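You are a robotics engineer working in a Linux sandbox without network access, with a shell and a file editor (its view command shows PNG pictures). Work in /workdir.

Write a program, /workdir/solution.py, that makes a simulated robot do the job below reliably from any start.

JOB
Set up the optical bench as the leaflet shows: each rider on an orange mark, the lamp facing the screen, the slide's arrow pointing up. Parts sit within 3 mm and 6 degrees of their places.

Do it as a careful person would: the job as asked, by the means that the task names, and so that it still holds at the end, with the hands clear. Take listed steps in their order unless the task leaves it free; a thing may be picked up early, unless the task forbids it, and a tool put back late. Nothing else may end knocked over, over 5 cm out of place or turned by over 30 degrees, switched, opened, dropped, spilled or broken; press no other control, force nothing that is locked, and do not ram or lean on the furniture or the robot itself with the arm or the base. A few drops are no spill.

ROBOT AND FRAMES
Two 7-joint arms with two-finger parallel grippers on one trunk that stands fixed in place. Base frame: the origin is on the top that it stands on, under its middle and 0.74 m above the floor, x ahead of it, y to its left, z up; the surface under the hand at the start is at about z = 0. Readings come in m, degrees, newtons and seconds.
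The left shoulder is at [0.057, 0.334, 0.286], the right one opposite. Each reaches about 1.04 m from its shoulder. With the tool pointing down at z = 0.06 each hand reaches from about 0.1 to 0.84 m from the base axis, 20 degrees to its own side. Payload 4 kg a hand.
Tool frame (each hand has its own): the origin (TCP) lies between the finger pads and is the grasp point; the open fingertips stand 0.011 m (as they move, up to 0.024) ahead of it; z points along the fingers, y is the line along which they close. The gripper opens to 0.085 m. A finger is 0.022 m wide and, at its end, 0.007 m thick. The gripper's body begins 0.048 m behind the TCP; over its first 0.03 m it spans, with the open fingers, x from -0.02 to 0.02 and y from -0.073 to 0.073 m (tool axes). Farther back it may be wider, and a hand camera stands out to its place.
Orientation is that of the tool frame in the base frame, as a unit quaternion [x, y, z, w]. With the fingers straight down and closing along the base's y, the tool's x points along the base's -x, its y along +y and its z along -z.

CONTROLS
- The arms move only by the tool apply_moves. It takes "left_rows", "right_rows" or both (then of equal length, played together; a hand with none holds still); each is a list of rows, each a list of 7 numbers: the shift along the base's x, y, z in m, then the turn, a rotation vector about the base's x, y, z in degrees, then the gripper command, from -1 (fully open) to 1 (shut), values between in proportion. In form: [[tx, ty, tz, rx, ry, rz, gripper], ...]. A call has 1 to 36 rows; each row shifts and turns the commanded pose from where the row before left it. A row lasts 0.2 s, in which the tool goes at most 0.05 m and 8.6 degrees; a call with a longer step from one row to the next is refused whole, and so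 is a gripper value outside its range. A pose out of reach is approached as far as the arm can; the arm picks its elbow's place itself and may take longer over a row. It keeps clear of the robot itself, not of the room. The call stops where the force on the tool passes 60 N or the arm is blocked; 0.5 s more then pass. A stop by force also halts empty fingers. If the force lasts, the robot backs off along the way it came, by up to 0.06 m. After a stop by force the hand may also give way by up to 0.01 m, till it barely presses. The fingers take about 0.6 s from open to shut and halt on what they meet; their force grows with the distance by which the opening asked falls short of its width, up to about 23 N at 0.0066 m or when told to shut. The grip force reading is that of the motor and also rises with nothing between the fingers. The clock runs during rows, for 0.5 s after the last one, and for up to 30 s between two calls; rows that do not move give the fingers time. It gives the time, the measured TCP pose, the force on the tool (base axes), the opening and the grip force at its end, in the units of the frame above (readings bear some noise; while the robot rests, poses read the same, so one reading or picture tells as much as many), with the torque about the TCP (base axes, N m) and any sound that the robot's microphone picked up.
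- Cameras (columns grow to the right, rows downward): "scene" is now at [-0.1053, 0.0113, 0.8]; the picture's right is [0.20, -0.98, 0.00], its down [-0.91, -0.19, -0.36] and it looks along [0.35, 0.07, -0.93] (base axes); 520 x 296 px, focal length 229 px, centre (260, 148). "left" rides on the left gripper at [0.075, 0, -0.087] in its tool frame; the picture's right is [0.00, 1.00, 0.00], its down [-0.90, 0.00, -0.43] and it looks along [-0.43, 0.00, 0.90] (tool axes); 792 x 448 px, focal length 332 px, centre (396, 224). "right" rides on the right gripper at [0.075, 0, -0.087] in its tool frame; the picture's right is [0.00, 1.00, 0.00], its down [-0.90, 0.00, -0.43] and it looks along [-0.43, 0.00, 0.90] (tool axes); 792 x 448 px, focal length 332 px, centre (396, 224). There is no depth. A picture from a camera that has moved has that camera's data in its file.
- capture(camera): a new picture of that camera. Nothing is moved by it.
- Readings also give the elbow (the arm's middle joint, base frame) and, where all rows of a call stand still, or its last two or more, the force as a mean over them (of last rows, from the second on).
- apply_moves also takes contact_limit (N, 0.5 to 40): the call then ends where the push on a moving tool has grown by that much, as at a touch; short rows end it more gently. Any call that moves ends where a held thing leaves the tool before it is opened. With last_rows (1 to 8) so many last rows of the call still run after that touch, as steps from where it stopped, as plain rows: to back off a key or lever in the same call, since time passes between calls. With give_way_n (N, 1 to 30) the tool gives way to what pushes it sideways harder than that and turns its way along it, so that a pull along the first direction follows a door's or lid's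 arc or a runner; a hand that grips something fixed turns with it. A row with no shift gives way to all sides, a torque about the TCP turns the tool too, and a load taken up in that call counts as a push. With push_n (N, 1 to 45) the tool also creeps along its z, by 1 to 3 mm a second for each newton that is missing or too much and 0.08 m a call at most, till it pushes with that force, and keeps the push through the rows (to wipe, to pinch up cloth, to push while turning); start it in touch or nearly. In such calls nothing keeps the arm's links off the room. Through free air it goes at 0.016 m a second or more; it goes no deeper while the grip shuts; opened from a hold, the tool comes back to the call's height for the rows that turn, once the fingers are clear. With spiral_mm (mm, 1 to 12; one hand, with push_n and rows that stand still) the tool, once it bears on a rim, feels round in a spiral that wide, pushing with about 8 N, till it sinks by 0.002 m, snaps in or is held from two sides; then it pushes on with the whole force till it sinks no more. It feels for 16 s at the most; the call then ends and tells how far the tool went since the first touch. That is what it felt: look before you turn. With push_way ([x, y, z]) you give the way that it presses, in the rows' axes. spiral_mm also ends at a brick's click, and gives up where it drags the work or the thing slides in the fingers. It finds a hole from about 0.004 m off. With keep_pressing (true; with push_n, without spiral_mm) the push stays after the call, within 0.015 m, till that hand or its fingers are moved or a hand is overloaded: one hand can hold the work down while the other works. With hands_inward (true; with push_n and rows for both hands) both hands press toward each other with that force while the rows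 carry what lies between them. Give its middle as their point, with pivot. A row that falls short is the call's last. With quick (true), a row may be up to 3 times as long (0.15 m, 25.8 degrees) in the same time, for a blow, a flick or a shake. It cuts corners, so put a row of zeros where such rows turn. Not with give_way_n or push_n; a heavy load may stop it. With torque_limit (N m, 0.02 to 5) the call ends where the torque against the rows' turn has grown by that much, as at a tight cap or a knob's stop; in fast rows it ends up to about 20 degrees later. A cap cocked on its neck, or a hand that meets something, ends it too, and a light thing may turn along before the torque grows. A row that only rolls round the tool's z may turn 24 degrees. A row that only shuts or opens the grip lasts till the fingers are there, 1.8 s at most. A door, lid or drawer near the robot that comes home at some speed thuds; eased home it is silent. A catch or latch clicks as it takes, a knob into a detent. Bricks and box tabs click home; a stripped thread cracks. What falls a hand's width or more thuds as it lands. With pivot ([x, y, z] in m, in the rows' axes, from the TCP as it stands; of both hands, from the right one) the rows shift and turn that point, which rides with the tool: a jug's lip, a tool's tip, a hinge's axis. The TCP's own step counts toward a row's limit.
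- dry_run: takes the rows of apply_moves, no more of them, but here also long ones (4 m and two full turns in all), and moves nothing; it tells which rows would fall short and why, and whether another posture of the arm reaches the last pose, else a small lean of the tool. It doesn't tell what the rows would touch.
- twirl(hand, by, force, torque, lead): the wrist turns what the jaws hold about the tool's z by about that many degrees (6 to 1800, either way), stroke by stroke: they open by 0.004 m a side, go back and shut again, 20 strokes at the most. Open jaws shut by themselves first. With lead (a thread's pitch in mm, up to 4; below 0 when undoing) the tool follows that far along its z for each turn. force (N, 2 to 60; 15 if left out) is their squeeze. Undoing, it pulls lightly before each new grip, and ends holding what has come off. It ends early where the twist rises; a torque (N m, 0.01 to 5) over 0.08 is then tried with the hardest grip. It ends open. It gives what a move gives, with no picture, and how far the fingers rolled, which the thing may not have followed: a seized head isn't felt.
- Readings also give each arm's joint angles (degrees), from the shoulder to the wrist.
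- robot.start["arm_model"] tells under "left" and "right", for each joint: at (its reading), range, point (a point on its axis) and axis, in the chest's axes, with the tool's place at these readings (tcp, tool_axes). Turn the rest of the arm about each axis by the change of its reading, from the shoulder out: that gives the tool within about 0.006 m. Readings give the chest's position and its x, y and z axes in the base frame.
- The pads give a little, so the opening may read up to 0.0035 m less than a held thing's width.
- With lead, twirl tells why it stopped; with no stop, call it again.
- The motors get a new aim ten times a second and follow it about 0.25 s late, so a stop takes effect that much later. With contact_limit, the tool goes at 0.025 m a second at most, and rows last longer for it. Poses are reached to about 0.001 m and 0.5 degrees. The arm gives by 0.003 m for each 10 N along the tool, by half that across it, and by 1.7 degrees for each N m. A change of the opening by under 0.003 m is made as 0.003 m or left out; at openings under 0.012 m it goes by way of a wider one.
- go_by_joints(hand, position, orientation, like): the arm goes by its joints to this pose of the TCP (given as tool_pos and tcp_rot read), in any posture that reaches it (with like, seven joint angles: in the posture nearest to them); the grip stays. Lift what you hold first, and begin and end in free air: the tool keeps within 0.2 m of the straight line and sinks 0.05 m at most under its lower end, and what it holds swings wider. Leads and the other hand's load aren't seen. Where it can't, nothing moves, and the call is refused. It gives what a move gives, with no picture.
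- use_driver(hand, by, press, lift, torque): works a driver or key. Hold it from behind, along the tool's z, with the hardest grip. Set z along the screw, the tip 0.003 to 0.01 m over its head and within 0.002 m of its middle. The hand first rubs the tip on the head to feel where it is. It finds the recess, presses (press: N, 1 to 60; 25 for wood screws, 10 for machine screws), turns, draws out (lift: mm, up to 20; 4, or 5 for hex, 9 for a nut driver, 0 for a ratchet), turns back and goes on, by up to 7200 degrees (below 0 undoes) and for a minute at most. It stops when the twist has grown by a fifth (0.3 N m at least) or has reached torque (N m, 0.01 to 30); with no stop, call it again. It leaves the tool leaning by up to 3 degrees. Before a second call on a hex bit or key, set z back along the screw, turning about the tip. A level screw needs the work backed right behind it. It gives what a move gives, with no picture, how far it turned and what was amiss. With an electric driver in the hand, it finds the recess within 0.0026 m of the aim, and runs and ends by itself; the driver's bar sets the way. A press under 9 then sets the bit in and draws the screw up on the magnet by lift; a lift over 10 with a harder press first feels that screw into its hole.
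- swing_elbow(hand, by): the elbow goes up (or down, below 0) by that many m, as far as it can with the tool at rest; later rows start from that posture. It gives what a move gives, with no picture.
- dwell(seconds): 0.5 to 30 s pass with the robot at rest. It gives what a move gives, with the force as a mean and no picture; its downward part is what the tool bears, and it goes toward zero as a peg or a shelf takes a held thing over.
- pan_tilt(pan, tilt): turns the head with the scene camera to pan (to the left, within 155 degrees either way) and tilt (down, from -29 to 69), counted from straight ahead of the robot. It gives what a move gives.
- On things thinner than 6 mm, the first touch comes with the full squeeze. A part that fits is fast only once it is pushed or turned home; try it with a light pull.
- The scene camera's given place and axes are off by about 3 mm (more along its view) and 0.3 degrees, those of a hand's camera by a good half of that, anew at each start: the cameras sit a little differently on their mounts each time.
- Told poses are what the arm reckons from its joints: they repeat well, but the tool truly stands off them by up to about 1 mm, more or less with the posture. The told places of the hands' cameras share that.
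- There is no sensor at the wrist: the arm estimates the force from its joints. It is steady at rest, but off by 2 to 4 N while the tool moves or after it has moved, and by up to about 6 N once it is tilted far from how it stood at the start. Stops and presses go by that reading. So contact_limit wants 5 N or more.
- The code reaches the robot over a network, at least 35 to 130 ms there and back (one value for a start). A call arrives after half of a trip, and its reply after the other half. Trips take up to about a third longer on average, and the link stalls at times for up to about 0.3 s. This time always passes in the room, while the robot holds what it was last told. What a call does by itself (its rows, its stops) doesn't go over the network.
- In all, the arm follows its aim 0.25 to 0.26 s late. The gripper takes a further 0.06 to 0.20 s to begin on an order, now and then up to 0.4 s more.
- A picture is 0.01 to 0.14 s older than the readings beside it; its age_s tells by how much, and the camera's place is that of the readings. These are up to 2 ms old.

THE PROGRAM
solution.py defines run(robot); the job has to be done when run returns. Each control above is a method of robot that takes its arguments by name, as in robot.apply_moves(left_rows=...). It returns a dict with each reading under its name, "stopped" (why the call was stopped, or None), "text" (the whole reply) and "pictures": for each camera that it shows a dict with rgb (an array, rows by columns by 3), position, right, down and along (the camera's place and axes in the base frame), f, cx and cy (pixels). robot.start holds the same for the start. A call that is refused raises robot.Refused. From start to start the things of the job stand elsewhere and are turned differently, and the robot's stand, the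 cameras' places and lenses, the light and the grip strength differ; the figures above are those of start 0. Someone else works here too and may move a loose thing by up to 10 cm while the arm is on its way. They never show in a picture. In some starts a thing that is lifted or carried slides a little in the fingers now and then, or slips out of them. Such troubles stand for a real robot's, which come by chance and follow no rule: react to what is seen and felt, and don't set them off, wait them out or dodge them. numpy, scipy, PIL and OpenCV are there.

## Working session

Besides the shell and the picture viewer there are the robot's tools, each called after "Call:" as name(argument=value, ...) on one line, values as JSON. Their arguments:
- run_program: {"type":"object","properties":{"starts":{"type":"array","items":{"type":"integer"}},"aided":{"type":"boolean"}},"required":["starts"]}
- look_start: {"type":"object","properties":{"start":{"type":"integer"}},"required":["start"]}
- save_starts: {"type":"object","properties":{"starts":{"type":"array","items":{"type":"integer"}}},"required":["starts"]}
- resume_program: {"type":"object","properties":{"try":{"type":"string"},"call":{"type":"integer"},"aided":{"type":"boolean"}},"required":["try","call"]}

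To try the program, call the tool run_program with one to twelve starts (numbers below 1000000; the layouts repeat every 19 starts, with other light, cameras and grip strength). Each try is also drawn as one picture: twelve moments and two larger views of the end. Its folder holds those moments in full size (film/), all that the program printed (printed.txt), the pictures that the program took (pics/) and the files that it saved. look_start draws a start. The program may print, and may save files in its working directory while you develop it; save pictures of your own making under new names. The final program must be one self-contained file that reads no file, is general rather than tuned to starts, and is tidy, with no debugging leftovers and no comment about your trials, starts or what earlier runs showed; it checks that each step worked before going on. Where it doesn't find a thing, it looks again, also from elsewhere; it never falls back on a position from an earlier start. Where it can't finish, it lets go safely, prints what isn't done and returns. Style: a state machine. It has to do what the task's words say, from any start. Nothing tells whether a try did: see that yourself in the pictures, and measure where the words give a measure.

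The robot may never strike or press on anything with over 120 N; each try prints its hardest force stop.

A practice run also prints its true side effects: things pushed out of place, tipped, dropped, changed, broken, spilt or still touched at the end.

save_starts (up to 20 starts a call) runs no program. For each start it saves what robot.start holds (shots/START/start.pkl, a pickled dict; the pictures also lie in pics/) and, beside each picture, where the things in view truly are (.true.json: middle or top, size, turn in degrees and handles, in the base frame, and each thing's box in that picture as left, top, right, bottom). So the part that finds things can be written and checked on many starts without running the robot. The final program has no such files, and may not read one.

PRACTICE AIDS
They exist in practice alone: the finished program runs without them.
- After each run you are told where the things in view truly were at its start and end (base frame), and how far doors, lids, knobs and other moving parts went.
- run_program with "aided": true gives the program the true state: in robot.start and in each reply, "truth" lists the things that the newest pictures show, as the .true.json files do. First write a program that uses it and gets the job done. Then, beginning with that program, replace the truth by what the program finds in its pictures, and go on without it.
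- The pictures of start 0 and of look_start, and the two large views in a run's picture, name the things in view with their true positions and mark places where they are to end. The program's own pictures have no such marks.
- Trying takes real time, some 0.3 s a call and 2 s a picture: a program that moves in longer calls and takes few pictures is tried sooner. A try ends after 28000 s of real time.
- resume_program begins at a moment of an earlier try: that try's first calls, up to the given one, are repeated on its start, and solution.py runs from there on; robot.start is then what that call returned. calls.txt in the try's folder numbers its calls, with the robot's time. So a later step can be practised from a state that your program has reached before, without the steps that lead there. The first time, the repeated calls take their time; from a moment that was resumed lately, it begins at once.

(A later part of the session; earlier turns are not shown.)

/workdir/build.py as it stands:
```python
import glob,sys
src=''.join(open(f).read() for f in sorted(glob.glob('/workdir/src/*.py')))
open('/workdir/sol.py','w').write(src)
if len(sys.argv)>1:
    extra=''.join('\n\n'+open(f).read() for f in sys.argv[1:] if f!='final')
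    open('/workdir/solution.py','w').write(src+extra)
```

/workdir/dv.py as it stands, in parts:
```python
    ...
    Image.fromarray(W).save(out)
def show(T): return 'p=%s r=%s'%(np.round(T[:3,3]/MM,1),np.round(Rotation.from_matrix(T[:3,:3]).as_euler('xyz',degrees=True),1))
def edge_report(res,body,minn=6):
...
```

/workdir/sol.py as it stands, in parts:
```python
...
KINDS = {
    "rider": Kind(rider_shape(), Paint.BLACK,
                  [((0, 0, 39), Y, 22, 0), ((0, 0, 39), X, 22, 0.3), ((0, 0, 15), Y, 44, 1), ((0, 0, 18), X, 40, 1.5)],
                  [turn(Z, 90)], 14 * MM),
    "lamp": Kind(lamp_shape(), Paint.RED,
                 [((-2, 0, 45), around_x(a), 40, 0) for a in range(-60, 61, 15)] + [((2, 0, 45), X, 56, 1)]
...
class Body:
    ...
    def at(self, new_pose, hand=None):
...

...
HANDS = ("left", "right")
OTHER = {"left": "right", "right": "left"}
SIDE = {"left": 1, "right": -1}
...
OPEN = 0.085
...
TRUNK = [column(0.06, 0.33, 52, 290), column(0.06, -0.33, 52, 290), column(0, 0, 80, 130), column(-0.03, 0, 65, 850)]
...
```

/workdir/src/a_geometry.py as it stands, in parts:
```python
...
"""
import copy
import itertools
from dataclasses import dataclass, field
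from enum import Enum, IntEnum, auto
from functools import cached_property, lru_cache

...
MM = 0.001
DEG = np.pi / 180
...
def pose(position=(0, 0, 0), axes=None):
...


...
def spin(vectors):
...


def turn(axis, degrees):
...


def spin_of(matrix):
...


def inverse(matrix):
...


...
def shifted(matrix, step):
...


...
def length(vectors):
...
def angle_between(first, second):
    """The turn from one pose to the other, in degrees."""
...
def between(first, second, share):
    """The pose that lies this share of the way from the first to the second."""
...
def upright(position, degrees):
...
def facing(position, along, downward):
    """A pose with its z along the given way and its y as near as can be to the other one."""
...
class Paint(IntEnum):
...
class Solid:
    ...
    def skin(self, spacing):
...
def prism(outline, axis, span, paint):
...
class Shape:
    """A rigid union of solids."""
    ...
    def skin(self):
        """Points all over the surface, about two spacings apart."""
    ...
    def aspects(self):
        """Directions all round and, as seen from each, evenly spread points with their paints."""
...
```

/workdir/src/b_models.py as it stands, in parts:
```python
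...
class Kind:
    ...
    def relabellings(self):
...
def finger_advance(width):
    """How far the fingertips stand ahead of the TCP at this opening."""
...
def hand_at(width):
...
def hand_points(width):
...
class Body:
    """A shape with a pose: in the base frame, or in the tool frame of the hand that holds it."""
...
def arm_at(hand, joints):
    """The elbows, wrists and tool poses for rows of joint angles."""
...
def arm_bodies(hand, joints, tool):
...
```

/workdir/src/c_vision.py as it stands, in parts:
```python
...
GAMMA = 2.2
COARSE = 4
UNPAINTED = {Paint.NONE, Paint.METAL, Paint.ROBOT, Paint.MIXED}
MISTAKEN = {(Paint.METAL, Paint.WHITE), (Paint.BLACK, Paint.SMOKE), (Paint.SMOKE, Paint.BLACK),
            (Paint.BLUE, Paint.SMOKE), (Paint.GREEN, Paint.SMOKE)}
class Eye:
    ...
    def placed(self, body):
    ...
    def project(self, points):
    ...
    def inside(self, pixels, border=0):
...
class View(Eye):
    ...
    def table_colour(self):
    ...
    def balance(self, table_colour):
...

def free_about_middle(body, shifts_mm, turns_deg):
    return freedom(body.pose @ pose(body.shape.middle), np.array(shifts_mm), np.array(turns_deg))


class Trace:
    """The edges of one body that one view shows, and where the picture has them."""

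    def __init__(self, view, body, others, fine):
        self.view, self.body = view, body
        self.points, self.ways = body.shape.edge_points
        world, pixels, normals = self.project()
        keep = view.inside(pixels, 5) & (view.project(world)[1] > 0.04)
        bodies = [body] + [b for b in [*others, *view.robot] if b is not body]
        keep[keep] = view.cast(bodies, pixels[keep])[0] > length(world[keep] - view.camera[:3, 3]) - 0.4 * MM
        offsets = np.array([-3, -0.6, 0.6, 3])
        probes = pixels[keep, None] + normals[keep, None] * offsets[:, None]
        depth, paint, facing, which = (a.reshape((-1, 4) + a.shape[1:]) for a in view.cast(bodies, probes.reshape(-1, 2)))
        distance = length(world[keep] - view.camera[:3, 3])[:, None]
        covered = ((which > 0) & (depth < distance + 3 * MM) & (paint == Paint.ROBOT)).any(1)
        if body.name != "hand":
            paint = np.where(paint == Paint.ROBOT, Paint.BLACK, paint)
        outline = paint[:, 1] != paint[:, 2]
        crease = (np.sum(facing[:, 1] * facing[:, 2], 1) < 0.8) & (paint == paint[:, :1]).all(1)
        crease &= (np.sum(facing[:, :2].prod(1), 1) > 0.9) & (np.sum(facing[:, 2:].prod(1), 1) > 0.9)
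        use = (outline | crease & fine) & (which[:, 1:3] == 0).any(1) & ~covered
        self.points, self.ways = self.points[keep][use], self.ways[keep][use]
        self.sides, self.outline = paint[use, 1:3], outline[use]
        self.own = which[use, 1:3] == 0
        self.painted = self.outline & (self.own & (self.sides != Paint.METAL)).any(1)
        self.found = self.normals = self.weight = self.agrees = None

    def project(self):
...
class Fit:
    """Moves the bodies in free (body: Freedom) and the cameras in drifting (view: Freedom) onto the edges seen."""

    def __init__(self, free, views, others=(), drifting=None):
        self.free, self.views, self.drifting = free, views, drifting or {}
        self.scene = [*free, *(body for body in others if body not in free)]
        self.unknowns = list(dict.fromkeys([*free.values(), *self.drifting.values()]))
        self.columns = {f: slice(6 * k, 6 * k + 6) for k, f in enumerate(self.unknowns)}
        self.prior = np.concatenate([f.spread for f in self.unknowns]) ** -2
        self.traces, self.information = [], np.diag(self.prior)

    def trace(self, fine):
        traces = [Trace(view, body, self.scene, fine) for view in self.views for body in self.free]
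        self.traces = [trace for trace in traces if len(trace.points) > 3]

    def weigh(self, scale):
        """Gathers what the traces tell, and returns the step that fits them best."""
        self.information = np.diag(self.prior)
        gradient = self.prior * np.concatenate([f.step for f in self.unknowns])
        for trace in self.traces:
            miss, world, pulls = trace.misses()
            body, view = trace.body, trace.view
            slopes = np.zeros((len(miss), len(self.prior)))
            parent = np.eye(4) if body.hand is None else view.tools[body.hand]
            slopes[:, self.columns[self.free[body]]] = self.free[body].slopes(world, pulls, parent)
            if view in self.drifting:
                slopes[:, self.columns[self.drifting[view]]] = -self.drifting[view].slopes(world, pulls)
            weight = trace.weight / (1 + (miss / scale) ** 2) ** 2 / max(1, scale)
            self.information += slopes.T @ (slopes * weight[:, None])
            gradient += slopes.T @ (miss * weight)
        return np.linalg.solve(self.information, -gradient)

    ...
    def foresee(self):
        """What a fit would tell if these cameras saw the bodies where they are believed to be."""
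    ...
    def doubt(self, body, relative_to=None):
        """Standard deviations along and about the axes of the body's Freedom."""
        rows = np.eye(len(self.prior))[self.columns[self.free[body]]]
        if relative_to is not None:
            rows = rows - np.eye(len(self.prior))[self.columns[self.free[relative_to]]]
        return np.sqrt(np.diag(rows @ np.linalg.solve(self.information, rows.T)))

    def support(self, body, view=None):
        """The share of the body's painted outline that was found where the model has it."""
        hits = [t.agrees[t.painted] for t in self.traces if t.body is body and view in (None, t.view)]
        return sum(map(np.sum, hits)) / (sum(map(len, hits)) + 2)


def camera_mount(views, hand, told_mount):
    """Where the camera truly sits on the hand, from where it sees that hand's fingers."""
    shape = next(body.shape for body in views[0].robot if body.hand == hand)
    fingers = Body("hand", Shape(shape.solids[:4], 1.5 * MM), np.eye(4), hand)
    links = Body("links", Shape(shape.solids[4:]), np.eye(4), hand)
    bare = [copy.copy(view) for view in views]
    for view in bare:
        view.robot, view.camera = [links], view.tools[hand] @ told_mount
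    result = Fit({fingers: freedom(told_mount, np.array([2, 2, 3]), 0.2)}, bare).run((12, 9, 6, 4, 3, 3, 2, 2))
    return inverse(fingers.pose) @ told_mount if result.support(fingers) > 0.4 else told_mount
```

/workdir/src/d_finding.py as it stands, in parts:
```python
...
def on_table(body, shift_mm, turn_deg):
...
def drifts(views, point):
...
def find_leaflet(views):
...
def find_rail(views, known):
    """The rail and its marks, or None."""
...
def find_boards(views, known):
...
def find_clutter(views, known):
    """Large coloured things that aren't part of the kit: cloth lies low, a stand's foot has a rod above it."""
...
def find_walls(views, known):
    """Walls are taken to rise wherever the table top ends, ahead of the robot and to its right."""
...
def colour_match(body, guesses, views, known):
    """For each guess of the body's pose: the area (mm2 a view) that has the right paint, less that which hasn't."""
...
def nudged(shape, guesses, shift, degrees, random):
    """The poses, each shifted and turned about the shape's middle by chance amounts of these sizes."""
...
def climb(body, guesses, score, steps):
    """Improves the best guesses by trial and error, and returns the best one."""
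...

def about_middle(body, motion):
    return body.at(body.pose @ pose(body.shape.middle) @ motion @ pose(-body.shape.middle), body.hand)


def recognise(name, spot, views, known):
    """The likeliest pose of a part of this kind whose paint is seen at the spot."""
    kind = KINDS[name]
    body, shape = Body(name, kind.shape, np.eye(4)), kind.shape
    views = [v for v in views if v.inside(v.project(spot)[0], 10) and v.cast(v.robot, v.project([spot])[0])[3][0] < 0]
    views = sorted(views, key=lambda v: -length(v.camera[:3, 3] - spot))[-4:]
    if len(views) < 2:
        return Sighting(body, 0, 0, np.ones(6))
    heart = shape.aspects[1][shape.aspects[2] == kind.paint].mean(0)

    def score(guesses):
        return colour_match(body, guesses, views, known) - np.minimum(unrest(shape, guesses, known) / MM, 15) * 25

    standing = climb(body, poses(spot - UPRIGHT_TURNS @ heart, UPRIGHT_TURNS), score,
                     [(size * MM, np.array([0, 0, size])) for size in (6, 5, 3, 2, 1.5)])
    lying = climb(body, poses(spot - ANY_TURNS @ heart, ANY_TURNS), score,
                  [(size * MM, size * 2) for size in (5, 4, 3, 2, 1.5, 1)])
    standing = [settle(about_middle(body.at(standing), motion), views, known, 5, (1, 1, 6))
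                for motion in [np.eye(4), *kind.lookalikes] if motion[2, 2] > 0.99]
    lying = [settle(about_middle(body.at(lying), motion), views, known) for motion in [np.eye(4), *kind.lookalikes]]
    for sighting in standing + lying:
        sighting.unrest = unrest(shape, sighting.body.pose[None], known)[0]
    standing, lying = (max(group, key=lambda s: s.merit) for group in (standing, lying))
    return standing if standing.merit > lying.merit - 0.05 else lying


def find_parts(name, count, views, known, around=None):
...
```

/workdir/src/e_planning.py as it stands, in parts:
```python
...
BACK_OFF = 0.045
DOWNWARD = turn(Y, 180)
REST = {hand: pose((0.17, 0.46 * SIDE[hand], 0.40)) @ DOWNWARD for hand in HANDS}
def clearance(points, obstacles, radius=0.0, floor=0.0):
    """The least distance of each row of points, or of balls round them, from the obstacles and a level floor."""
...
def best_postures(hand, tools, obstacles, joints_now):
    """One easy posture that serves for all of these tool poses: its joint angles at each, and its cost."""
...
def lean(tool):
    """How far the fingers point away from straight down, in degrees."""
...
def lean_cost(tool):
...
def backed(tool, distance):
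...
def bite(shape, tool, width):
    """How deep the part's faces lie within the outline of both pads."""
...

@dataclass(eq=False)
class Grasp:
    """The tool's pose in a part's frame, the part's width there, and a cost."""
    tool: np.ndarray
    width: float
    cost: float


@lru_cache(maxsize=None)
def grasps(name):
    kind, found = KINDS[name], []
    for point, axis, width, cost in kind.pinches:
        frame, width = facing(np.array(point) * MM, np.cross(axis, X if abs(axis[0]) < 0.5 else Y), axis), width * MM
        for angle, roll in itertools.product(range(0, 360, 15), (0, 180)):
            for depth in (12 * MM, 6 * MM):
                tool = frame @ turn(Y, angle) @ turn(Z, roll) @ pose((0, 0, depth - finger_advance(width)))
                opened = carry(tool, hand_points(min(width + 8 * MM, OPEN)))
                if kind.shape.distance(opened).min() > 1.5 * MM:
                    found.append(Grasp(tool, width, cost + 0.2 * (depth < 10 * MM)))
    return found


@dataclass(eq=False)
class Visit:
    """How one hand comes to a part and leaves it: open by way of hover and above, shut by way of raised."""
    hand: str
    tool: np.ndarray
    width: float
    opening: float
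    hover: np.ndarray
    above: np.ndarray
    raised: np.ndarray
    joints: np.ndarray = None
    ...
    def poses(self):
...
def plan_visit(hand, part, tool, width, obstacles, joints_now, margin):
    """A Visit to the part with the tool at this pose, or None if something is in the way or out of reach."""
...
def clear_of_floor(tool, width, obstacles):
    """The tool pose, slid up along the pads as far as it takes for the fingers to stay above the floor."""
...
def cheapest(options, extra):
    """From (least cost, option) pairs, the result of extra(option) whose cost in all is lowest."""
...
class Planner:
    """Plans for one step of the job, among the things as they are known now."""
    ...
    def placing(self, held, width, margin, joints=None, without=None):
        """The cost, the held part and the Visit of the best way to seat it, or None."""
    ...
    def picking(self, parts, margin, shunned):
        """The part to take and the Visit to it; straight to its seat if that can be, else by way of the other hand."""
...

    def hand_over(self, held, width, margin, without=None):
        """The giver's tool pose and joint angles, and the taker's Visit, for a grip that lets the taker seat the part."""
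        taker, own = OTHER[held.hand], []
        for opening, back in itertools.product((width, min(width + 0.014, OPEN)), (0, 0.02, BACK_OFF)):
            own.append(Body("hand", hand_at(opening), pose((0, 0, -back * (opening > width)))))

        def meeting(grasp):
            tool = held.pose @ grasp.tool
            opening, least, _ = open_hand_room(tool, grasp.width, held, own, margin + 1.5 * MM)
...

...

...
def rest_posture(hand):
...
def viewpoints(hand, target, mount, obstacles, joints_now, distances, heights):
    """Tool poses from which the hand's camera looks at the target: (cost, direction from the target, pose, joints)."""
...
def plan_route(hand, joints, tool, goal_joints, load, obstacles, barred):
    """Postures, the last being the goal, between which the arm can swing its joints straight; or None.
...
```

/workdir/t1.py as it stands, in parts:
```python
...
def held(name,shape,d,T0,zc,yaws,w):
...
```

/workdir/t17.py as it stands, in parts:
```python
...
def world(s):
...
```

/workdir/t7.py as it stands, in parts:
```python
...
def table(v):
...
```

```bash
cd /workdir && python - <<'E'
s=open('src/c_vision.py').read()
a=s.index('@dataclass(eq=False)\nclass Freedom'); b=s.index('def free_about_middle')
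s=s[:a]+'''@dataclass(eq=False)
class Freedom:
    """How far a pose may move in a fit: a frame, the spread along and about its axes, and the Freedom it rides on."""
    frame: np.ndarray
    spread: np.ndarray
    carrier: "Freedom" = None
    step: np.ndarray = field(default_factory=lambda: np.zeros(6))

    def chain(self):
        return [self] + (self.carrier.chain() if self.carrier else [])

    def motion(self):
        own = self.frame @ pose(self.step[:3], spin(self.step[3:])) @ inverse(self.frame)
        return self.carrier.motion() @ own if self.carrier else own

    def slopes(self, points, pulls, parent=np.eye(4)):
        frame = parent @ self.frame
        axes, pivot = frame[:3, :3], frame[:3, 3] + frame[:3, :3] @ self.step[:3]
        return np.c_[pulls @ axes, np.cross(points - pivot, pulls) @ axes]


def freedom(frame, shifts_mm, turns_deg, carrier=None):
    return Freedom(frame, np.r_[np.ones(3) * shifts_mm * MM, np.ones(3) * turns_deg * DEG], carrier)


'''+s[b:]
s=s.replace("pose(body.shape.middle), np.array(shifts_mm), np.array(turns_deg))","pose(body.shape.middle), shifts_mm, turns_deg)")
s=s.replace("freedom(told_mount, np.array([2, 2, 3]), 0.2)","freedom(told_mount, (2, 2, 3), 0.2)")
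s=s.replace('''    def __init__(self, view, body, others, fine):''','''    def __init__(self, view, body, others, fine, focus):''')
s=s.replace('''        keep = view.inside(pixels, 5) & (view.project(world)[1] > 0.04)
''','''        keep = view.inside(pixels, 5) & (view.project(world)[1] > 0.04)
        if focus is not None:
            keep &= length(world[:, :2] - focus[:2]) < FOCUS_RADIUS
''')
s=s.replace('COARSE = 4\n','COARSE = 4\nFOCUS_RADIUS = 0.065\n')
s=s.replace('''    """Moves the bodies in free (body: Freedom) and the cameras in drifting (view: Freedom) onto the edges seen."""

    def __init__(self, free, views, others=(), drifting=None):
        self.free, self.views, self.drifting = free, views, drifting or {}
''','''    """Moves the bodies in free (body: Freedom) and the cameras in drifting (view: Freedom) onto the edges seen.

    others: bodies that may hide them. focus: a place; if given, only edges near it count.
    """

    def __init__(self, free, views, others=(), drifting=None, focus=None):
        self.free, self.views, self.drifting, self.focus = free, views, drifting or {}, focus
''')
s=s.replace("Trace(view, body, self.scene, fine)","Trace(view, body, self.scene, fine, self.focus)")
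s=s.replace('''            slopes[:, self.columns[self.free[body]]] = self.free[body].slopes(world, pulls, parent)
''','''            for link in self.free[body].chain():
                slopes[:, self.columns[link]] = link.slopes(world, pulls, parent)
''')
s=s.replace('''        rows = np.eye(len(self.prior))[self.columns[self.free[body]]]
        if relative_to is not None:
            rows = rows - np.eye(len(self.prior))[self.columns[self.free[relative_to]]]
''','''        links = [(1, link) for link in self.free[body].chain()]
        links += [(-1, link) for link in self.free[relative_to].chain()] if relative_to else []
        rows = sum(sign * np.eye(len(self.prior))[self.columns[link]] for sign, link in links)
''')
s=s.replace('''    def support(self, body, view=None):''','''    def shown(self, body):
        """How many points of the body's painted outline the views should show."""
        return sum(np.count_nonzero(t.painted) for t in self.traces if t.body is body)

    def support(self, body, view=None):''')
open('src/c_vision.py','w').write(s)

s=open('src/d_finding.py').read()
a=s.index('@dataclass\nclass Sighting'); b=s.index('def about_middle')
s=s[:a]+'''@dataclass
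class Sighting:
    """A fitted body, how well its edges and its paints bear it out (each up to 1), and how much of it showed."""
    body: Body
    support: float = 0
    match: float = 0
    shown: int = 0
    unrest: float = 0

    @property
    def merit(self):
        return self.support + min(self.match, 2 * self.support) / 2 - min(self.unrest / MM, 12) / 30

    @property
    def absent(self):
        return self.shown > 25 and self.support < 0.4 and self.match < 0.1


def judge(body, result, views, known):
    area = 9 * np.count_nonzero(body.shape.aspects[2]) / len(body.shape.aspects[2])
    match = colour_match(body, body.pose[None], views, [other for other in known if other is not body])[0] / area
    return Sighting(body, result.support(body), match, result.shown(body))


def settle(body, views, known, shift_mm=5, turn_deg=6, reaches=(6, 4, 3, 2, 2)):
    """A copy of the body, fitted to the edges near its pose. The last view sets the frame."""
    body, middle = body.at(body.pose, body.hand), carry(views[-1].placed(body), body.shape.middle)
    result = Fit({body: free_about_middle(body, shift_mm, turn_deg)}, views, known, drifts(views[:-1], middle))
    return judge(body, result.run(reaches), views, known)


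'''+s[b:]
s=s.replace("return Sighting(body, 0, 0, np.ones(6))","return Sighting(body)")
s+='''

def follow(body, views, known):
    """The body fitted anew: near its last pose and, unless that is convincing, farther off."""
    near = settle(body, views, known, 4, 5, (9, 6, 4, 3, 2, 2))
    if near.support > 0.75:
        return near
    random = np.random.default_rng(1)
    guesses = np.concatenate([nudged(body.shape, np.tile(body.pose, (300, 1, 1)), size * MM, size * 2, random)
                              for size in (3, 6, 12)])
    best = climb(body, guesses, lambda trials: colour_match(body, trials, views, known),
                 [(size * MM, size * 2) for size in (4, 3, 2, 1.5, 1)])
    turns = [np.eye(4), *KINDS[body.name].lookalikes]
    far = max((settle(about_middle(body.at(best, body.hand), motion), views, known) for motion in turns),
              key=lambda sighting: sighting.merit)
    return far if far.merit > near.merit + 0.1 else near
'''
open('src/d_finding.py','w').write(s)
E
cat > src/f_rig.py <<'E'


# ---------------------------------------------------------------- the robot

class Setback(Exception):
    """Something didn't go as planned."""


def camera_pose(picture):
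    axes = np.array([picture["right"], picture["down"], picture["along"]]).T
    return pose(picture["position"], Rotation.from_matrix(axes).as_matrix())


def apart(first, second):
    return length(first[:3, 3] - second[:3, 3])


class Rig:
    """The arms, the grippers and the hands' cameras."""

    def __init__(self, robot):
        self.robot, self.reading = robot, robot.start
        self.aim = {hand: self.tool(hand) for hand in HANDS}
        self.command = dict.fromkeys(HANDS, -1.0)
        self.first_pictures = {hand: robot.start["pictures"][hand] for hand in HANDS}
        self.told_mount = {hand: inverse(self.tool(hand)) @ camera_pose(self.first_pictures[hand]) for hand in HANDS}
        self.mount, self.table_colour = dict(self.told_mount), {}

    def tool(self, hand):
        return pose(self.reading[hand + "_tool_pos"], Rotation.from_quat(self.reading[hand + "_tcp_rot"]).as_matrix())

    def joints(self, hand):
        return np.array(self.reading[hand + "_joint angles"], float)

    def width(self, hand):
        return float(np.clip(self.reading[hand + "_width"], 0, OPEN))

    def arm(self, hand):
        tool = self.tool(hand)
        return arm_bodies(hand, self.joints(hand), tool) + [Body("hand", hand_at(self.width(hand)), tool)]

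    def arrived(self, hand, goal, reply):
        self.reading = reply
        reached = self.tool(hand)
        there = not reply["stopped"] and apart(reached, goal) < 5 * MM and angle_between(reached, goal) < 3
        self.aim[hand] = between(goal, reached, 0.5 if there else 1)
        return there

    def feel(self, hand, goal, step=0.012, limit=None):
        """Moves straight, by about this step a row; with a limit (N), no farther than to a touch. True if it got there."""
        shift, twist = goal[:3, 3] - self.aim[hand][:3, 3], spin_of(goal @ inverse(self.aim[hand])) / DEG
        count = int(np.clip(np.ceil(max(length(shift) / step, length(twist) / 4)) + 1, 2, 36))
        shares = np.r_[0.5, np.ones(count - 2), 0.5] / (count - 1)
        rows = [[*(shift * share).tolist(), *(twist * share).tolist(), self.command[hand]] for share in shares]
        guard = {"contact_limit": limit} if limit else {}
        return self.arrived(hand, goal, self.robot.apply_moves(**{hand + "_rows": rows}, **guard))

    def move(self, hand, goal, step=0.012, limit=None):
        if not self.feel(hand, goal, step, limit):
            raise Setback(f"the {hand} hand stopped short: {self.reading['stopped'] or 'out of reach'}")

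    def creep(self, hand, goal):
        """Moves to the goal, and trims until the readings agree with it closely."""
        for _ in range(4):
            self.move(hand, goal, 0.005, 10)
            if apart(self.tool(hand), goal) < 0.25 * MM:
                break

    def grip(self, hand, *widths):
        """Takes the fingers to each of the openings in turn."""
        commands = [float(np.clip(1 - 2 * width / OPEN, -1, 1)) for width in widths]
        if commands != [self.command[hand]]:
            self.command[hand] = commands[-1]
            self.reading = self.robot.apply_moves(**{hand + "_rows": [[0] * 6 + [command] for command in commands]})

    def swing(self, hand, goal, joints):
        reply = self.robot.go_by_joints(hand=hand, position=goal[:3, 3].tolist(), like=joints.tolist(),
                                        orientation=Rotation.from_matrix(goal[:3, :3]).as_quat().tolist())
        if not self.arrived(hand, goal, reply) and (reply["stopped"] or apart(self.tool(hand), goal) > 0.02):
            raise Setback(f"the {hand} arm stopped on its way: {reply['stopped']}")

    def travel(self, hand, goal, joints, obstacles, held=None):
        """Takes the hand through free air to the goal, in about this posture."""
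        if apart(self.tool(hand), goal) < 5 * MM and np.abs(self.joints(hand) - joints).max() < 15:
            return
        load = hand_points(self.width(hand))[::2]
        if held is not None:
            load = np.vstack([load, carry(held.pose, held.shape.skin[::2])])
        obstacles = [*obstacles, *TRUNK, *self.arm(OTHER[hand])]
        for barred in range(5):
            route = plan_route(hand, self.joints(hand), self.tool(hand), joints, load, obstacles, barred)
            if route is not None:
                with contextlib.suppress(self.robot.Refused):
                    for stop in route[:-1]:
                        self.swing(hand, arm_at(hand, stop)[2][0], stop)
                    return self.swing(hand, goal, joints)
        raise Setback(f"no free way for the {hand} arm")

    def eye(self, hand, tools, joints, kind=Eye, picture=None):
        """The hand's camera with the tools at these poses and the other arm at these joint angles."""
        robot = [Body("hand", hand_at(self.width(side)), np.eye(4), side) for side in HANDS]
        robot += arm_bodies(OTHER[hand], joints, tools[OTHER[hand]]) + TRUNK
        return kind(picture or self.first_pictures[hand], tools[hand] @ self.mount[hand], tools, robot)

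    def look(self, *hands):
        pictures = {hand: self.robot.capture(camera=hand)["pictures"][hand] for hand in hands}
        tools = {hand: self.tool(hand) for hand in HANDS}
        tools.update({hand: camera_pose(pictures[hand]) @ inverse(self.told_mount[hand]) for hand in hands})
        views = [self.eye(hand, tools, self.joints(OTHER[hand]), View, pictures[hand]) for hand in hands]
        return [view.balance(self.table_colour[hand]) if hand in self.table_colour else view
                for hand, view in zip(hands, views)]

    def calibrate(self, hand, views):
        """Learns the camera's colour cast and its place on the hand from its first views of the table."""
        self.table_colour[hand] = np.median([view.table_colour() for view in views], 0)
        for view in views:
            view.balance(self.table_colour[hand])
        self.mount[hand] = camera_mount(views, hand, self.told_mount[hand])
        for view in views:
            view.camera = view.tools[hand] @ self.mount[hand]
E
cat > src/g_bench.py <<'E'


# ---------------------------------------------------------------- the bench

@dataclass(frozen=True)
class Step:
    """A part, the mark that it belongs over (counted from the rail's red end), and its rise above its seat."""
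    name: str
    mark: int
    rise: float
    seat: "Step" = None

    def stack(self):
        """The steps that this one stands on, from the rail up, and itself."""
        return (self.seat.stack() if self.seat else []) + [self]

    def __str__(self):
        return f"{self.name} at mark {self.mark + 1}"


RIDERS = [Step("rider", mark, 28 * MM) for mark in range(4)]
OPTICS = [Step(name, rider.mark, 50 * MM, rider) for name, rider in zip(("lamp", "frame", "lens", "clip"), RIDERS)]
STEPS = RIDERS + OPTICS + [Step("slide", 1, 20 * MM, OPTICS[1]), Step("screen", 3, 14 * MM, OPTICS[3])]
PLAINEST_FIRST = ("lamp", "frame", "lens", "clip", "screen", "rider", "slide")
PLAY = [((2, 0.3, 0.2), (0.15, 0.15, 0.7)), ((0.3, 0.3, 0.2), (0.3, 0.3, 2)), ((0.4, 0.5, 0.2), (0.5, 1, 0.7))]
UNSEEN = [Body("wall", Shape([prism([(460, 0), (600, 270), (630, 1000), (900, 1000), (900, 0)], 1, (-900, 900),
                                    Paint.MIXED)]), np.eye(4))]


def heading(matrix):
    return np.arctan2(matrix[1, 0], matrix[0, 0]) / DEG


def levelled(body):
    return body.at(upright((*body.pose[:2, 3], 0), heading(body.pose)))


class Bench:
    """What is known of the things on the table."""

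    def __init__(self):
        self.fixtures, self.rail, self.marks = UNSEEN, None, None
        self.seated, self.loose = {}, []

    def things(self, without=None):
        bodies = [*self.fixtures, self.rail, *self.seated.values(), *self.loose]
        return [body for body in bodies if body is not None and body is not without]

    def place(self, step):
        """Where the part belongs, going by the rail alone."""
        return self.rail.pose @ pose((self.marks[step.mark], 0, sum(below.rise for below in step.stack())))

    def goal(self, step):
        """Where the part has to go to enter its seat as that stands now."""
        if step.seat is None:
            return self.place(step)
        seat = self.seated[step.seat].pose
        return upright(seat[:3, 3] + Z * step.rise, heading(seat if step.seat.seat else self.rail.pose))

    def entry(self, step):
        """The frame in the mouth of the step's seat."""
        kind = KINDS[step.name]
        return self.goal(step) @ pose((0, 0, kind.shape.low[2] + kind.depth))

    def off_mark(self, step):
        """How far along the rail the rider under this step stands from its mark."""
        return (inverse(self.place(step)) @ self.seated[RIDERS[step.mark]].pose)[0, 3]

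    def missing(self, name):
        present = [body for body in [*self.seated.values(), *self.loose] if body.name == name]
        return sum(step.name == name for step in STEPS) - len(present)

    def unseat(self, step):
        """Forgets the part, and whatever stands on it."""
        self.seated = {other: body for other, body in self.seated.items() if step not in other.stack()}

    def relabelled(self, body, step):
        """The body's pose, named so that it is the nearest to the step's place."""
        twins = [body.pose @ twin for twin in KINDS[body.name].relabellings()]
        return body.at(min(twins, key=lambda twin: angle_between(twin, self.place(step))))

    def sits(self, body, step, slack):
        """Whether the body stands in the step's seat."""
        error = inverse(self.goal(step)) @ self.relabelled(body, step).pose
        allowed = np.array([6 if step.seat is None else 2, 2, 2]) * MM + slack
        return (np.abs(error[:3, 3]) < allowed).all() and angle_between(error, np.eye(4)) < 6

    def stack_freedoms(self, steps, frame):
        """The rail's and the stacked parts' Freedoms, each riding on the one below, with the play between them."""
        free = {self.rail: freedom(frame, (2, 2, 1.5), (0.1, 0.1, 0.3))}
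        for step, play in zip(steps, PLAY):
            free[self.seated[step]] = freedom(frame, *play, list(free.values())[-1])
        return free

    def restack(self):
        """Levels the rail, and sets each seated part squarely on its seat."""
        self.rail.pose = upright(self.rail.pose[:3, 3], heading(self.rail.pose))
        for step in (step for step in STEPS if step in self.seated):
            body, ideal = self.seated[step], self.goal(step)
            along = (inverse(ideal) @ body.pose)[0, 3] * (step.seat is None)
            body.pose = upright(carry(ideal, X * along), heading(body.pose if step.seat else ideal))

    def take_stock(self, views):
        """Finds everything afresh in these views. False if the rail isn't among it."""
        leaflet = find_leaflet(views)
        fixtures = [leaflet] if leaflet else [body for body in self.fixtures if body.name == "leaflet"]
        fixtures += find_clutter(views, fixtures + list(self.seated.values()))
        if not self.locate_rail(views, fixtures):
            return False
        fixtures += [levelled(board) for board in find_boards(views, [*fixtures, self.rail])]
        self.fixtures, self.loose = fixtures + find_walls(views, [*fixtures, self.rail]), []
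        for step in STEPS:
            if step in self.seated:
                sighting = settle(self.seated[step], views, self.things(self.seated[step]), 3, (1, 1, 3))
                if sighting.absent or (sighting.merit > 0.8 and not self.sits(sighting.body, step, 4 * MM)):
                    self.unseat(step)
        for name in (name for name in PLAINEST_FIRST if self.missing(name)):
            self.loose += [sighting.body for sighting in find_parts(name, self.missing(name), views, self.things())]
        for step in STEPS:
            for body in [body for body in self.loose if body.name == step.name]:
                if step not in self.seated and step.seat in (None, *self.seated) and self.sits(body, step, 1.5 * MM):
                    self.loose.remove(body)
                    self.seated[step] = self.relabelled(body, step)
        self.restack()
        return True

    def locate_rail(self, views, known):
        known = known + list(self.seated.values())
        if self.rail is not None:
            trial = self.rail.at(self.rail.pose)
            result = Fit({trial: on_table(trial, 4, 1)}, views, known, drifts(views, trial.middle)).run()
            if result.support(trial) > 0.4:
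                self.rail = levelled(trial)
                return True
        found = find_rail(views, known)
        if found is not None:
            self.rail, self.marks, self.seated = levelled(found[0]), found[1], {}
        return found is not None

    def disturbed(self, views, extra=()):
        """Whether the views show that a loose part is no longer where it was."""
        return any(settle(body, views, [*self.things(body), *extra], 4, 4, (8, 4, 2)).absent for body in self.loose)
E
cat > src/h_job.py <<'E'


# ---------------------------------------------------------------- the job

class State(Enum):
    SURVEY = auto()
    SEARCH = auto()
    CHOOSE = auto()
    APPROACH = auto()
    GRASP = auto()
    CARRY = auto()
    HAND_OVER = auto()
    ALIGN = auto()
    INSERT = auto()
    TRIM = auto()
    RELEASE = auto()
    CHECK = auto()
    SET_DOWN = auto()
    RECOVER = auto()
    FINISH = auto()
    DONE = auto()


# Rounds of looks at the table, for the left hand and mirrored for the right:
# the camera's place, its bearing and how far it looks up from straight down.
OUTLOOKS = [[((0.40, 0.22, 0.42), 0, 22), ((0.25, 0.12, 0.42), 0, 10), ((0.27, 0.40, 0.42), 0, 12)],
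            [((0.18, 0.30, 0.36), 20, 18), ((0.33, 0.10, 0.36), 60, 20), ((0.36, 0.42, 0.38), -80, 20)],
            [((0.20, 0.08, 0.32), -20, 5), ((0.20, 0.42, 0.32), 30, 10), ((0.40, 0.30, 0.36), 10, 8)]]
MARGINS = (3 * MM, 1.5 * MM, 0.0)
POISE = 3 * MM
MOST_TRIES = 7
MOST_SETBACKS = 25


class Job:
    """The state machine. Each state's method does its work and returns the next state."""

    def __init__(self, robot):
        self.rig, self.bench = Rig(robot), Bench()
        self.views, self.round, self.inspected = [], 0, False
        self.tries, self.setbacks, self.shunned = Counter(), 0, []
        self.step = self.part = self.visit = self.held = self.pinch = None
        self.margin, self.observing, self.handed = MARGINS[0], False, 0
        self.ways_out = {hand: [] for hand in HANDS}

    def run(self):
        state = State.SURVEY
        while state is not State.DONE:
            try:
                state = getattr(self, state.name.lower())()
            except (Setback, self.rig.robot.Refused) as setback:
                print(f"{state.name.lower()}: {setback}")
                self.setbacks += 1
                state = State.RECOVER if self.setbacks < MOST_SETBACKS else State.FINISH

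    # ---- helpers

    def planner(self):
        return Planner(self.bench.things(), self.bench.goal(self.step), {hand: self.rig.joints(hand) for hand in HANDS})

    def load(self):
        """The held part, if any, in the base frame."""
        return [self.held.at(self.rig.tool(self.held.hand) @ self.held.pose)] if self.held else []

    def travel(self, hand, goal, joints):
        holding = self.held is not None and self.held.hand == hand
        self.rig.travel(hand, goal, joints, self.bench.things() + self.load() * (not holding), self.held if holding else None)

    def withdraw(self, hand):
        """Takes the hand back to free air the way that it came."""
        while self.ways_out[hand]:
            self.rig.move(hand, self.ways_out[hand].pop(0), 0.006, 25)

    def park(self, hand):
        self.withdraw(hand)
        self.travel(hand, REST[hand], rest_posture(hand))

    def cameras(self, hand):
        """Fresh views: from the other hand if it is observing, and last from this one."""
        return self.rig.look(*[OTHER[hand]] * self.observing, hand)

    def follow_held(self, views):
        """Finds the held part anew in the fingers."""
        sighting = follow(self.held, views, self.bench.things())
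        if sighting.merit < 0.4:
            raise Setback(f"the {self.held.name} isn't seen in the fingers")
        self.held = sighting.body

    # ---- finding and choosing

    def survey(self):
        """Looks the whole table over."""
        self.views, self.round = [], 0
        return State.SEARCH

    def search(self):
        """Takes one more round of looks, and finds what all of them show."""
        self.observing = False
        for hand in sorted(HANDS, key=lambda side: self.rig.tool(side)[1, 3] * SIDE[side]):
            self.park(hand)
        for hand in HANDS:
            self.rig.grip(hand, OPEN)
            views = [view for outlook in OUTLOOKS[self.round] for view in self.look_from(hand, *outlook)]
            if views and hand not in self.rig.table_colour:
                self.rig.calibrate(hand, views)
            self.views += views
            self.park(hand)
        self.round += 1
        found = self.bench.take_stock(self.views)
        self.inspected = True
        if self.round < len(OUTLOOKS) and (not found or any(map(self.bench.missing, KINDS))):
            return State.SEARCH
        return State.CHOOSE if found else State.FINISH

    def look_from(self, hand, position, bearing, rise):
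        ahead = spin(Z * bearing * SIDE[hand] * DEG) @ X
        along = ahead * np.sin(rise * DEG) - Z * np.cos(rise * DEG)
        tool = facing(np.multiply(position, (1, SIDE[hand], 1)), along, ahead) @ inverse(self.rig.mount[hand])
        joints, _ = best_postures(hand, [tool], self.bench.things() + TRUNK, self.rig.joints(hand))
        if joints is None:
            return []
        self.travel(hand, tool, joints[0])
        return self.rig.look(hand)

    def choose(self):
        """Takes up the first step of the leaflet that is still open, and plans how to take its part."""
        bench = self.bench
        for self.step in STEPS:
            parts = [body for body in bench.loose if body.name == self.step.name]
            ready = self.step not in bench.seated and self.step.seat in (None, *bench.seated)
            if ready and parts and self.tries[self.step] < MOST_TRIES:
                for self.margin in MARGINS:
                    plan = self.planner().picking(parts, self.margin, self.shunned)
                    if plan is not None:
                        self.part, self.visit = plan
                        self.tries[self.step] += 1
                        return State.APPROACH
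        return State.FINISH if self.inspected else State.SURVEY

    # ---- taking a part

    def approach(self):
        """Comes over the part and down to it, finding it anew at each halt."""
        hand, views = self.visit.hand, []
        self.observing = False
        self.park(OTHER[hand])
        self.rig.grip(hand, self.visit.opening)
        self.travel(hand, self.visit.above, self.visit.joints[0])
        for halt in ("above", "hover"):
            if halt == "hover":
                self.ways_out[hand] = [self.visit.above]
                self.rig.move(hand, self.visit.hover, 0.006, 10)
            views += self.rig.look(hand)
            if self.bench.disturbed(views[-1:]):
                print("a part has been moved")
                return State.SURVEY
            sighting = follow(self.part, views, self.bench.things(self.part))
            if sighting.merit > 0.5 and not self.replan_visit(sighting.body.pose):
                self.withdraw(hand)
                return State.CHOOSE
        return State.GRASP

    def replan_visit(self, found):
        """Moves the part to where it was found, and the planned grip along with it. False if that grip won't do now."""
        old, part = self.visit, self.part
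        twins = [found @ twin for twin in KINDS[part.name].relabellings()]
        found = min(twins, key=lambda twin: angle_between(twin, part.pose))
        tool, part.pose = clear_of_floor(found @ inverse(part.pose) @ old.tool, old.width, self.bench.things()), found
        obstacles = self.planner().obstacles(old.hand, part)
        self.visit = plan_visit(old.hand, part, tool, old.width, obstacles, old.joints[0], self.margin - 1.5 * MM)
        if self.visit is None or angle_between(tool, old.tool) > 20:
            return False
        self.rig.grip(old.hand, self.visit.opening)
        return True

    def grasp(self):
        """Shuts the fingers on the part, lifts it, and sees how it sits in them."""
        rig, visit, hand = self.rig, self.visit, self.visit.hand
        self.inspected, self.handed = False, 0
        self.shunned.append(visit.tool)
        rig.move(hand, visit.hover, 0.006, 10)
        self.ways_out[hand] = [visit.hover, visit.above]
        self.reach(visit)
        self.pinch_part(visit)
        self.bench.loose.remove(self.part)
        self.held = self.part.at(inverse(rig.tool(hand)) @ self.part.pose, hand)
        self.ways_out[hand] = [visit.raised]
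        self.withdraw(hand)
        self.follow_held(rig.look(hand))
        return State.CARRY

    def reach(self, visit):
        """Brings the open fingers round the part; round a flat one, they feel for the floor first."""
        rig, hand = self.rig, visit.hand
        rig.move(hand, backed(visit.tool, 4 * MM), 0.003, 9)
        if bite(self.part.shape, inverse(self.part.pose) @ visit.tool, visit.width) > 3.5 * MM:
            if not rig.feel(hand, visit.tool, 0.002, 9):
                rig.move(hand, backed(rig.tool(hand), 1.5 * MM))
        else:
            rig.feel(hand, shifted(visit.tool, -Z * 6 * MM), 0.001, 7)
            growth = finger_advance(visit.width) - finger_advance(visit.opening)
            rig.move(hand, backed(rig.tool(hand), growth + 0.8 * MM))

    def pinch_part(self, visit):
        self.rig.grip(visit.hand, visit.width + 3 * MM, visit.width - 2 * MM, 0)
        self.pinch = visit.width
        if not -6 * MM < self.rig.width(visit.hand) - visit.width < 4 * MM:
            self.rig.grip(visit.hand, visit.opening)
            raise Setback(f"the fingers didn't meet the {self.step.name} as expected")

    # ---- bringing it to its seat

    def plan_seating(self):
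        for self.margin in MARGINS:
            plan = self.planner().placing(self.held, self.pinch, self.margin)
            if plan is not None:
                _, self.held, self.visit = plan
                return True
        return False

    def carry(self):
        """Brings the part over its seat, and the other hand's camera to where it shows the two best."""
        hand = self.held.hand
        self.observing = False
        self.park(OTHER[hand])
        if not self.plan_seating():
            return State.HAND_OVER if self.handed < 2 else State.SET_DOWN
        self.travel(hand, self.visit.raised, self.visit.joints[-1])
        for tool, joints in self.observers()[:3]:
            with contextlib.suppress(Setback):
                self.travel(OTHER[hand], tool, joints)
                self.observing = True
                break
        return State.ALIGN

    def observers(self):
        """Poses and postures for the other hand, by how well both cameras would then gauge the part against its seat."""
        rig, visit, hand, other = self.rig, self.visit, self.held.hand, OTHER[self.held.hand]
        rig.grip(other, OPEN)
        entry, poised = self.bench.entry(self.step), self.poised()
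        obstacles = self.bench.things() + TRUNK + self.load() + rig.arm(hand)
        for tool, joints in zip(visit.poses(), visit.joints):
            obstacles += arm_bodies(hand, joints, tool) + [Body("hand", hand_at(visit.opening), tool)]
        options = []
        for cost, _, tool, joints in viewpoints(other, entry[:3, 3] + Z * 0.01, rig.mount[other], obstacles, rig.joints(other),
                                                (0.17, 0.21, 0.26, 0.33), (22, 36, 50))[:30]:
            tools = {hand: poised, other: tool}
            result = self.stack_fit([rig.eye(other, tools, visit.joints[2]), rig.eye(hand, tools, joints)]).foresee()
            doubt = result.doubt(self.held, self.bench.seated.get(self.step.seat, self.bench.rail))
            options.append((length(doubt * (1, 1, 0.5, 0.015, 0.015, 0.015)) / MM + 0.03 * cost, tool, joints))
        return [option[1:] for option in sorted(options, key=lambda option: option[0])]

    def seating_tool(self):
        return self.bench.goal(self.step) @ inverse(self.held.pose)

    def poised(self):
        """The tool pose that holds the part just above the mouth of its seat."""
        return shifted(self.seating_tool(), Z * (KINDS[self.step.name].depth + POISE))

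    def stack_fit(self, views):
        """A Fit of the held part and the stack that it goes on. The last view, from the holding hand, sets the frame."""
        entry, shape = self.bench.entry(self.step), self.held.shape
        free = self.bench.stack_freedoms(self.step.stack()[:-1], entry)
        free[self.held] = freedom(self.held.pose @ pose((0, 0, shape.low[2])), 3, 3)
        drifting = {view: freedom(entry, 1.5, 0.3) for view in views[:-1]}
        return Fit(free, views, self.bench.things(), drifting, entry[:3, 3])

    def gauge(self):
        """Measures where the held part and its seat are. Returns the tool's pose at that moment."""
        views = self.cameras(self.held.hand)
        self.follow_held(views)
        result = self.stack_fit(views).run((8, 5, 3, 3, 2, 2))
        self.bench.restack()
        if result.support(self.bench.seated.get(self.step.seat, self.bench.rail)) < 0.25:
            raise Setback(f"the seat of the {self.step.name} isn't seen")
        return views[-1].tools[self.held.hand]

    def align(self):
        """Lines the part up with its seat, just above the mouth."""
        hand = self.held.hand
        self.gauge()
        if not self.plan_seating() or angle_between(self.visit.tool, self.rig.tool(hand)) > 20:
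            return State.CARRY
        self.rig.move(hand, shifted(self.poised(), Z * 0.02), 0.008)
        self.ways_out[hand] = [self.visit.raised]
        for _ in range(4):
            self.rig.creep(hand, self.poised())
            tool = self.gauge()
            tip = pose((0, 0, self.held.shape.low[2]))
            now, wanted = tool @ self.held.pose @ tip, self.poised() @ self.held.pose @ tip
            if length((now - wanted)[:2, 3]) < 0.5 * MM and angle_between(now, wanted) < 1.2:
                break
        return State.INSERT

    def insert(self):
        """Lowers the part until it rests, and sees how far it went in."""
        hand, depth = self.held.hand, KINDS[self.step.name].depth
        for limit in (7, 10, 14):
            self.rig.feel(hand, shifted(self.seating_tool(), -Z * 0.5 * MM), 0.0012, limit)
            short = (self.gauge() @ self.held.pose - self.bench.goal(self.step))[2, 3]
            if short < 1.5 * MM:
                return State.TRIM
            if short > depth - 5 * MM:
                break
        raise Setback(f"the {self.step.name} stopped {short / MM:.0f} mm short of its seat")

    def trim(self):
        """Slides the rider onto its mark, by itself or by the part that stands in it."""
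        hand = self.held.hand
        for _ in range(3):
            tool = self.rig.tool(hand)
            off = (self.bench.off_mark(self.step) if self.step.seat
                   else (inverse(self.bench.place(self.step)) @ tool @ self.held.pose)[0, 3])
            if abs(off) < (1.0 if self.step.seat is None else 1.7) * MM:
                break
            self.rig.feel(hand, shifted(tool, -self.bench.rail.pose[:3, 0] * off + Z * 0.3 * MM), 0.001, 9)
            self.gauge()
        return State.RELEASE

    def release(self):
        hand = self.held.hand
        self.plan_seating()
        tool = self.rig.tool(hand)
        self.part, self.held = self.held.at(tool @ self.held.pose), None
        self.rig.grip(hand, self.pinch - 2 * MM, self.pinch + 3 * MM, self.visit.opening)
        self.ways_out[hand] = [backed(tool, BACK_OFF), self.visit.above]
        self.bench.loose.append(self.part)
        self.withdraw(hand)
        return State.CHECK

    def check(self):
        """Sees that the part stays in its place now that it has been let go."""
        bench, step, part = self.bench, self.step, self.part
        views, entry = self.cameras(self.visit.hand), bench.entry(step)
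        free = bench.stack_freedoms(step.stack()[:-1], entry)
        free[part] = freedom(entry, 2, 3, list(free.values())[-1])
        drifting = {view: freedom(entry, 1.5, 0.3) for view in views[:-1]}
        result = Fit(free, views, bench.things(), drifting, entry[:3, 3]).run()
        if judge(part, result, views, bench.things()).merit < 0.4:
            print(f"the {step.name} isn't seen in its place")
            return State.SURVEY
        if bench.sits(part, step, 0) and (step.seat or abs((inverse(bench.place(step)) @ part.pose)[0, 3]) < 1.8 * MM):
            bench.loose.remove(part)
            bench.seated[step], self.shunned = part, []
        else:
            print(f"the {step.name} doesn't sit right")
        bench.restack()
        return State.CHOOSE

    # ---- detours

    def hand_over(self):
        """Passes the part to the other hand, in a grip that can seat it."""
        rig, giver, taker = self.rig, self.held.hand, OTHER[self.held.hand]
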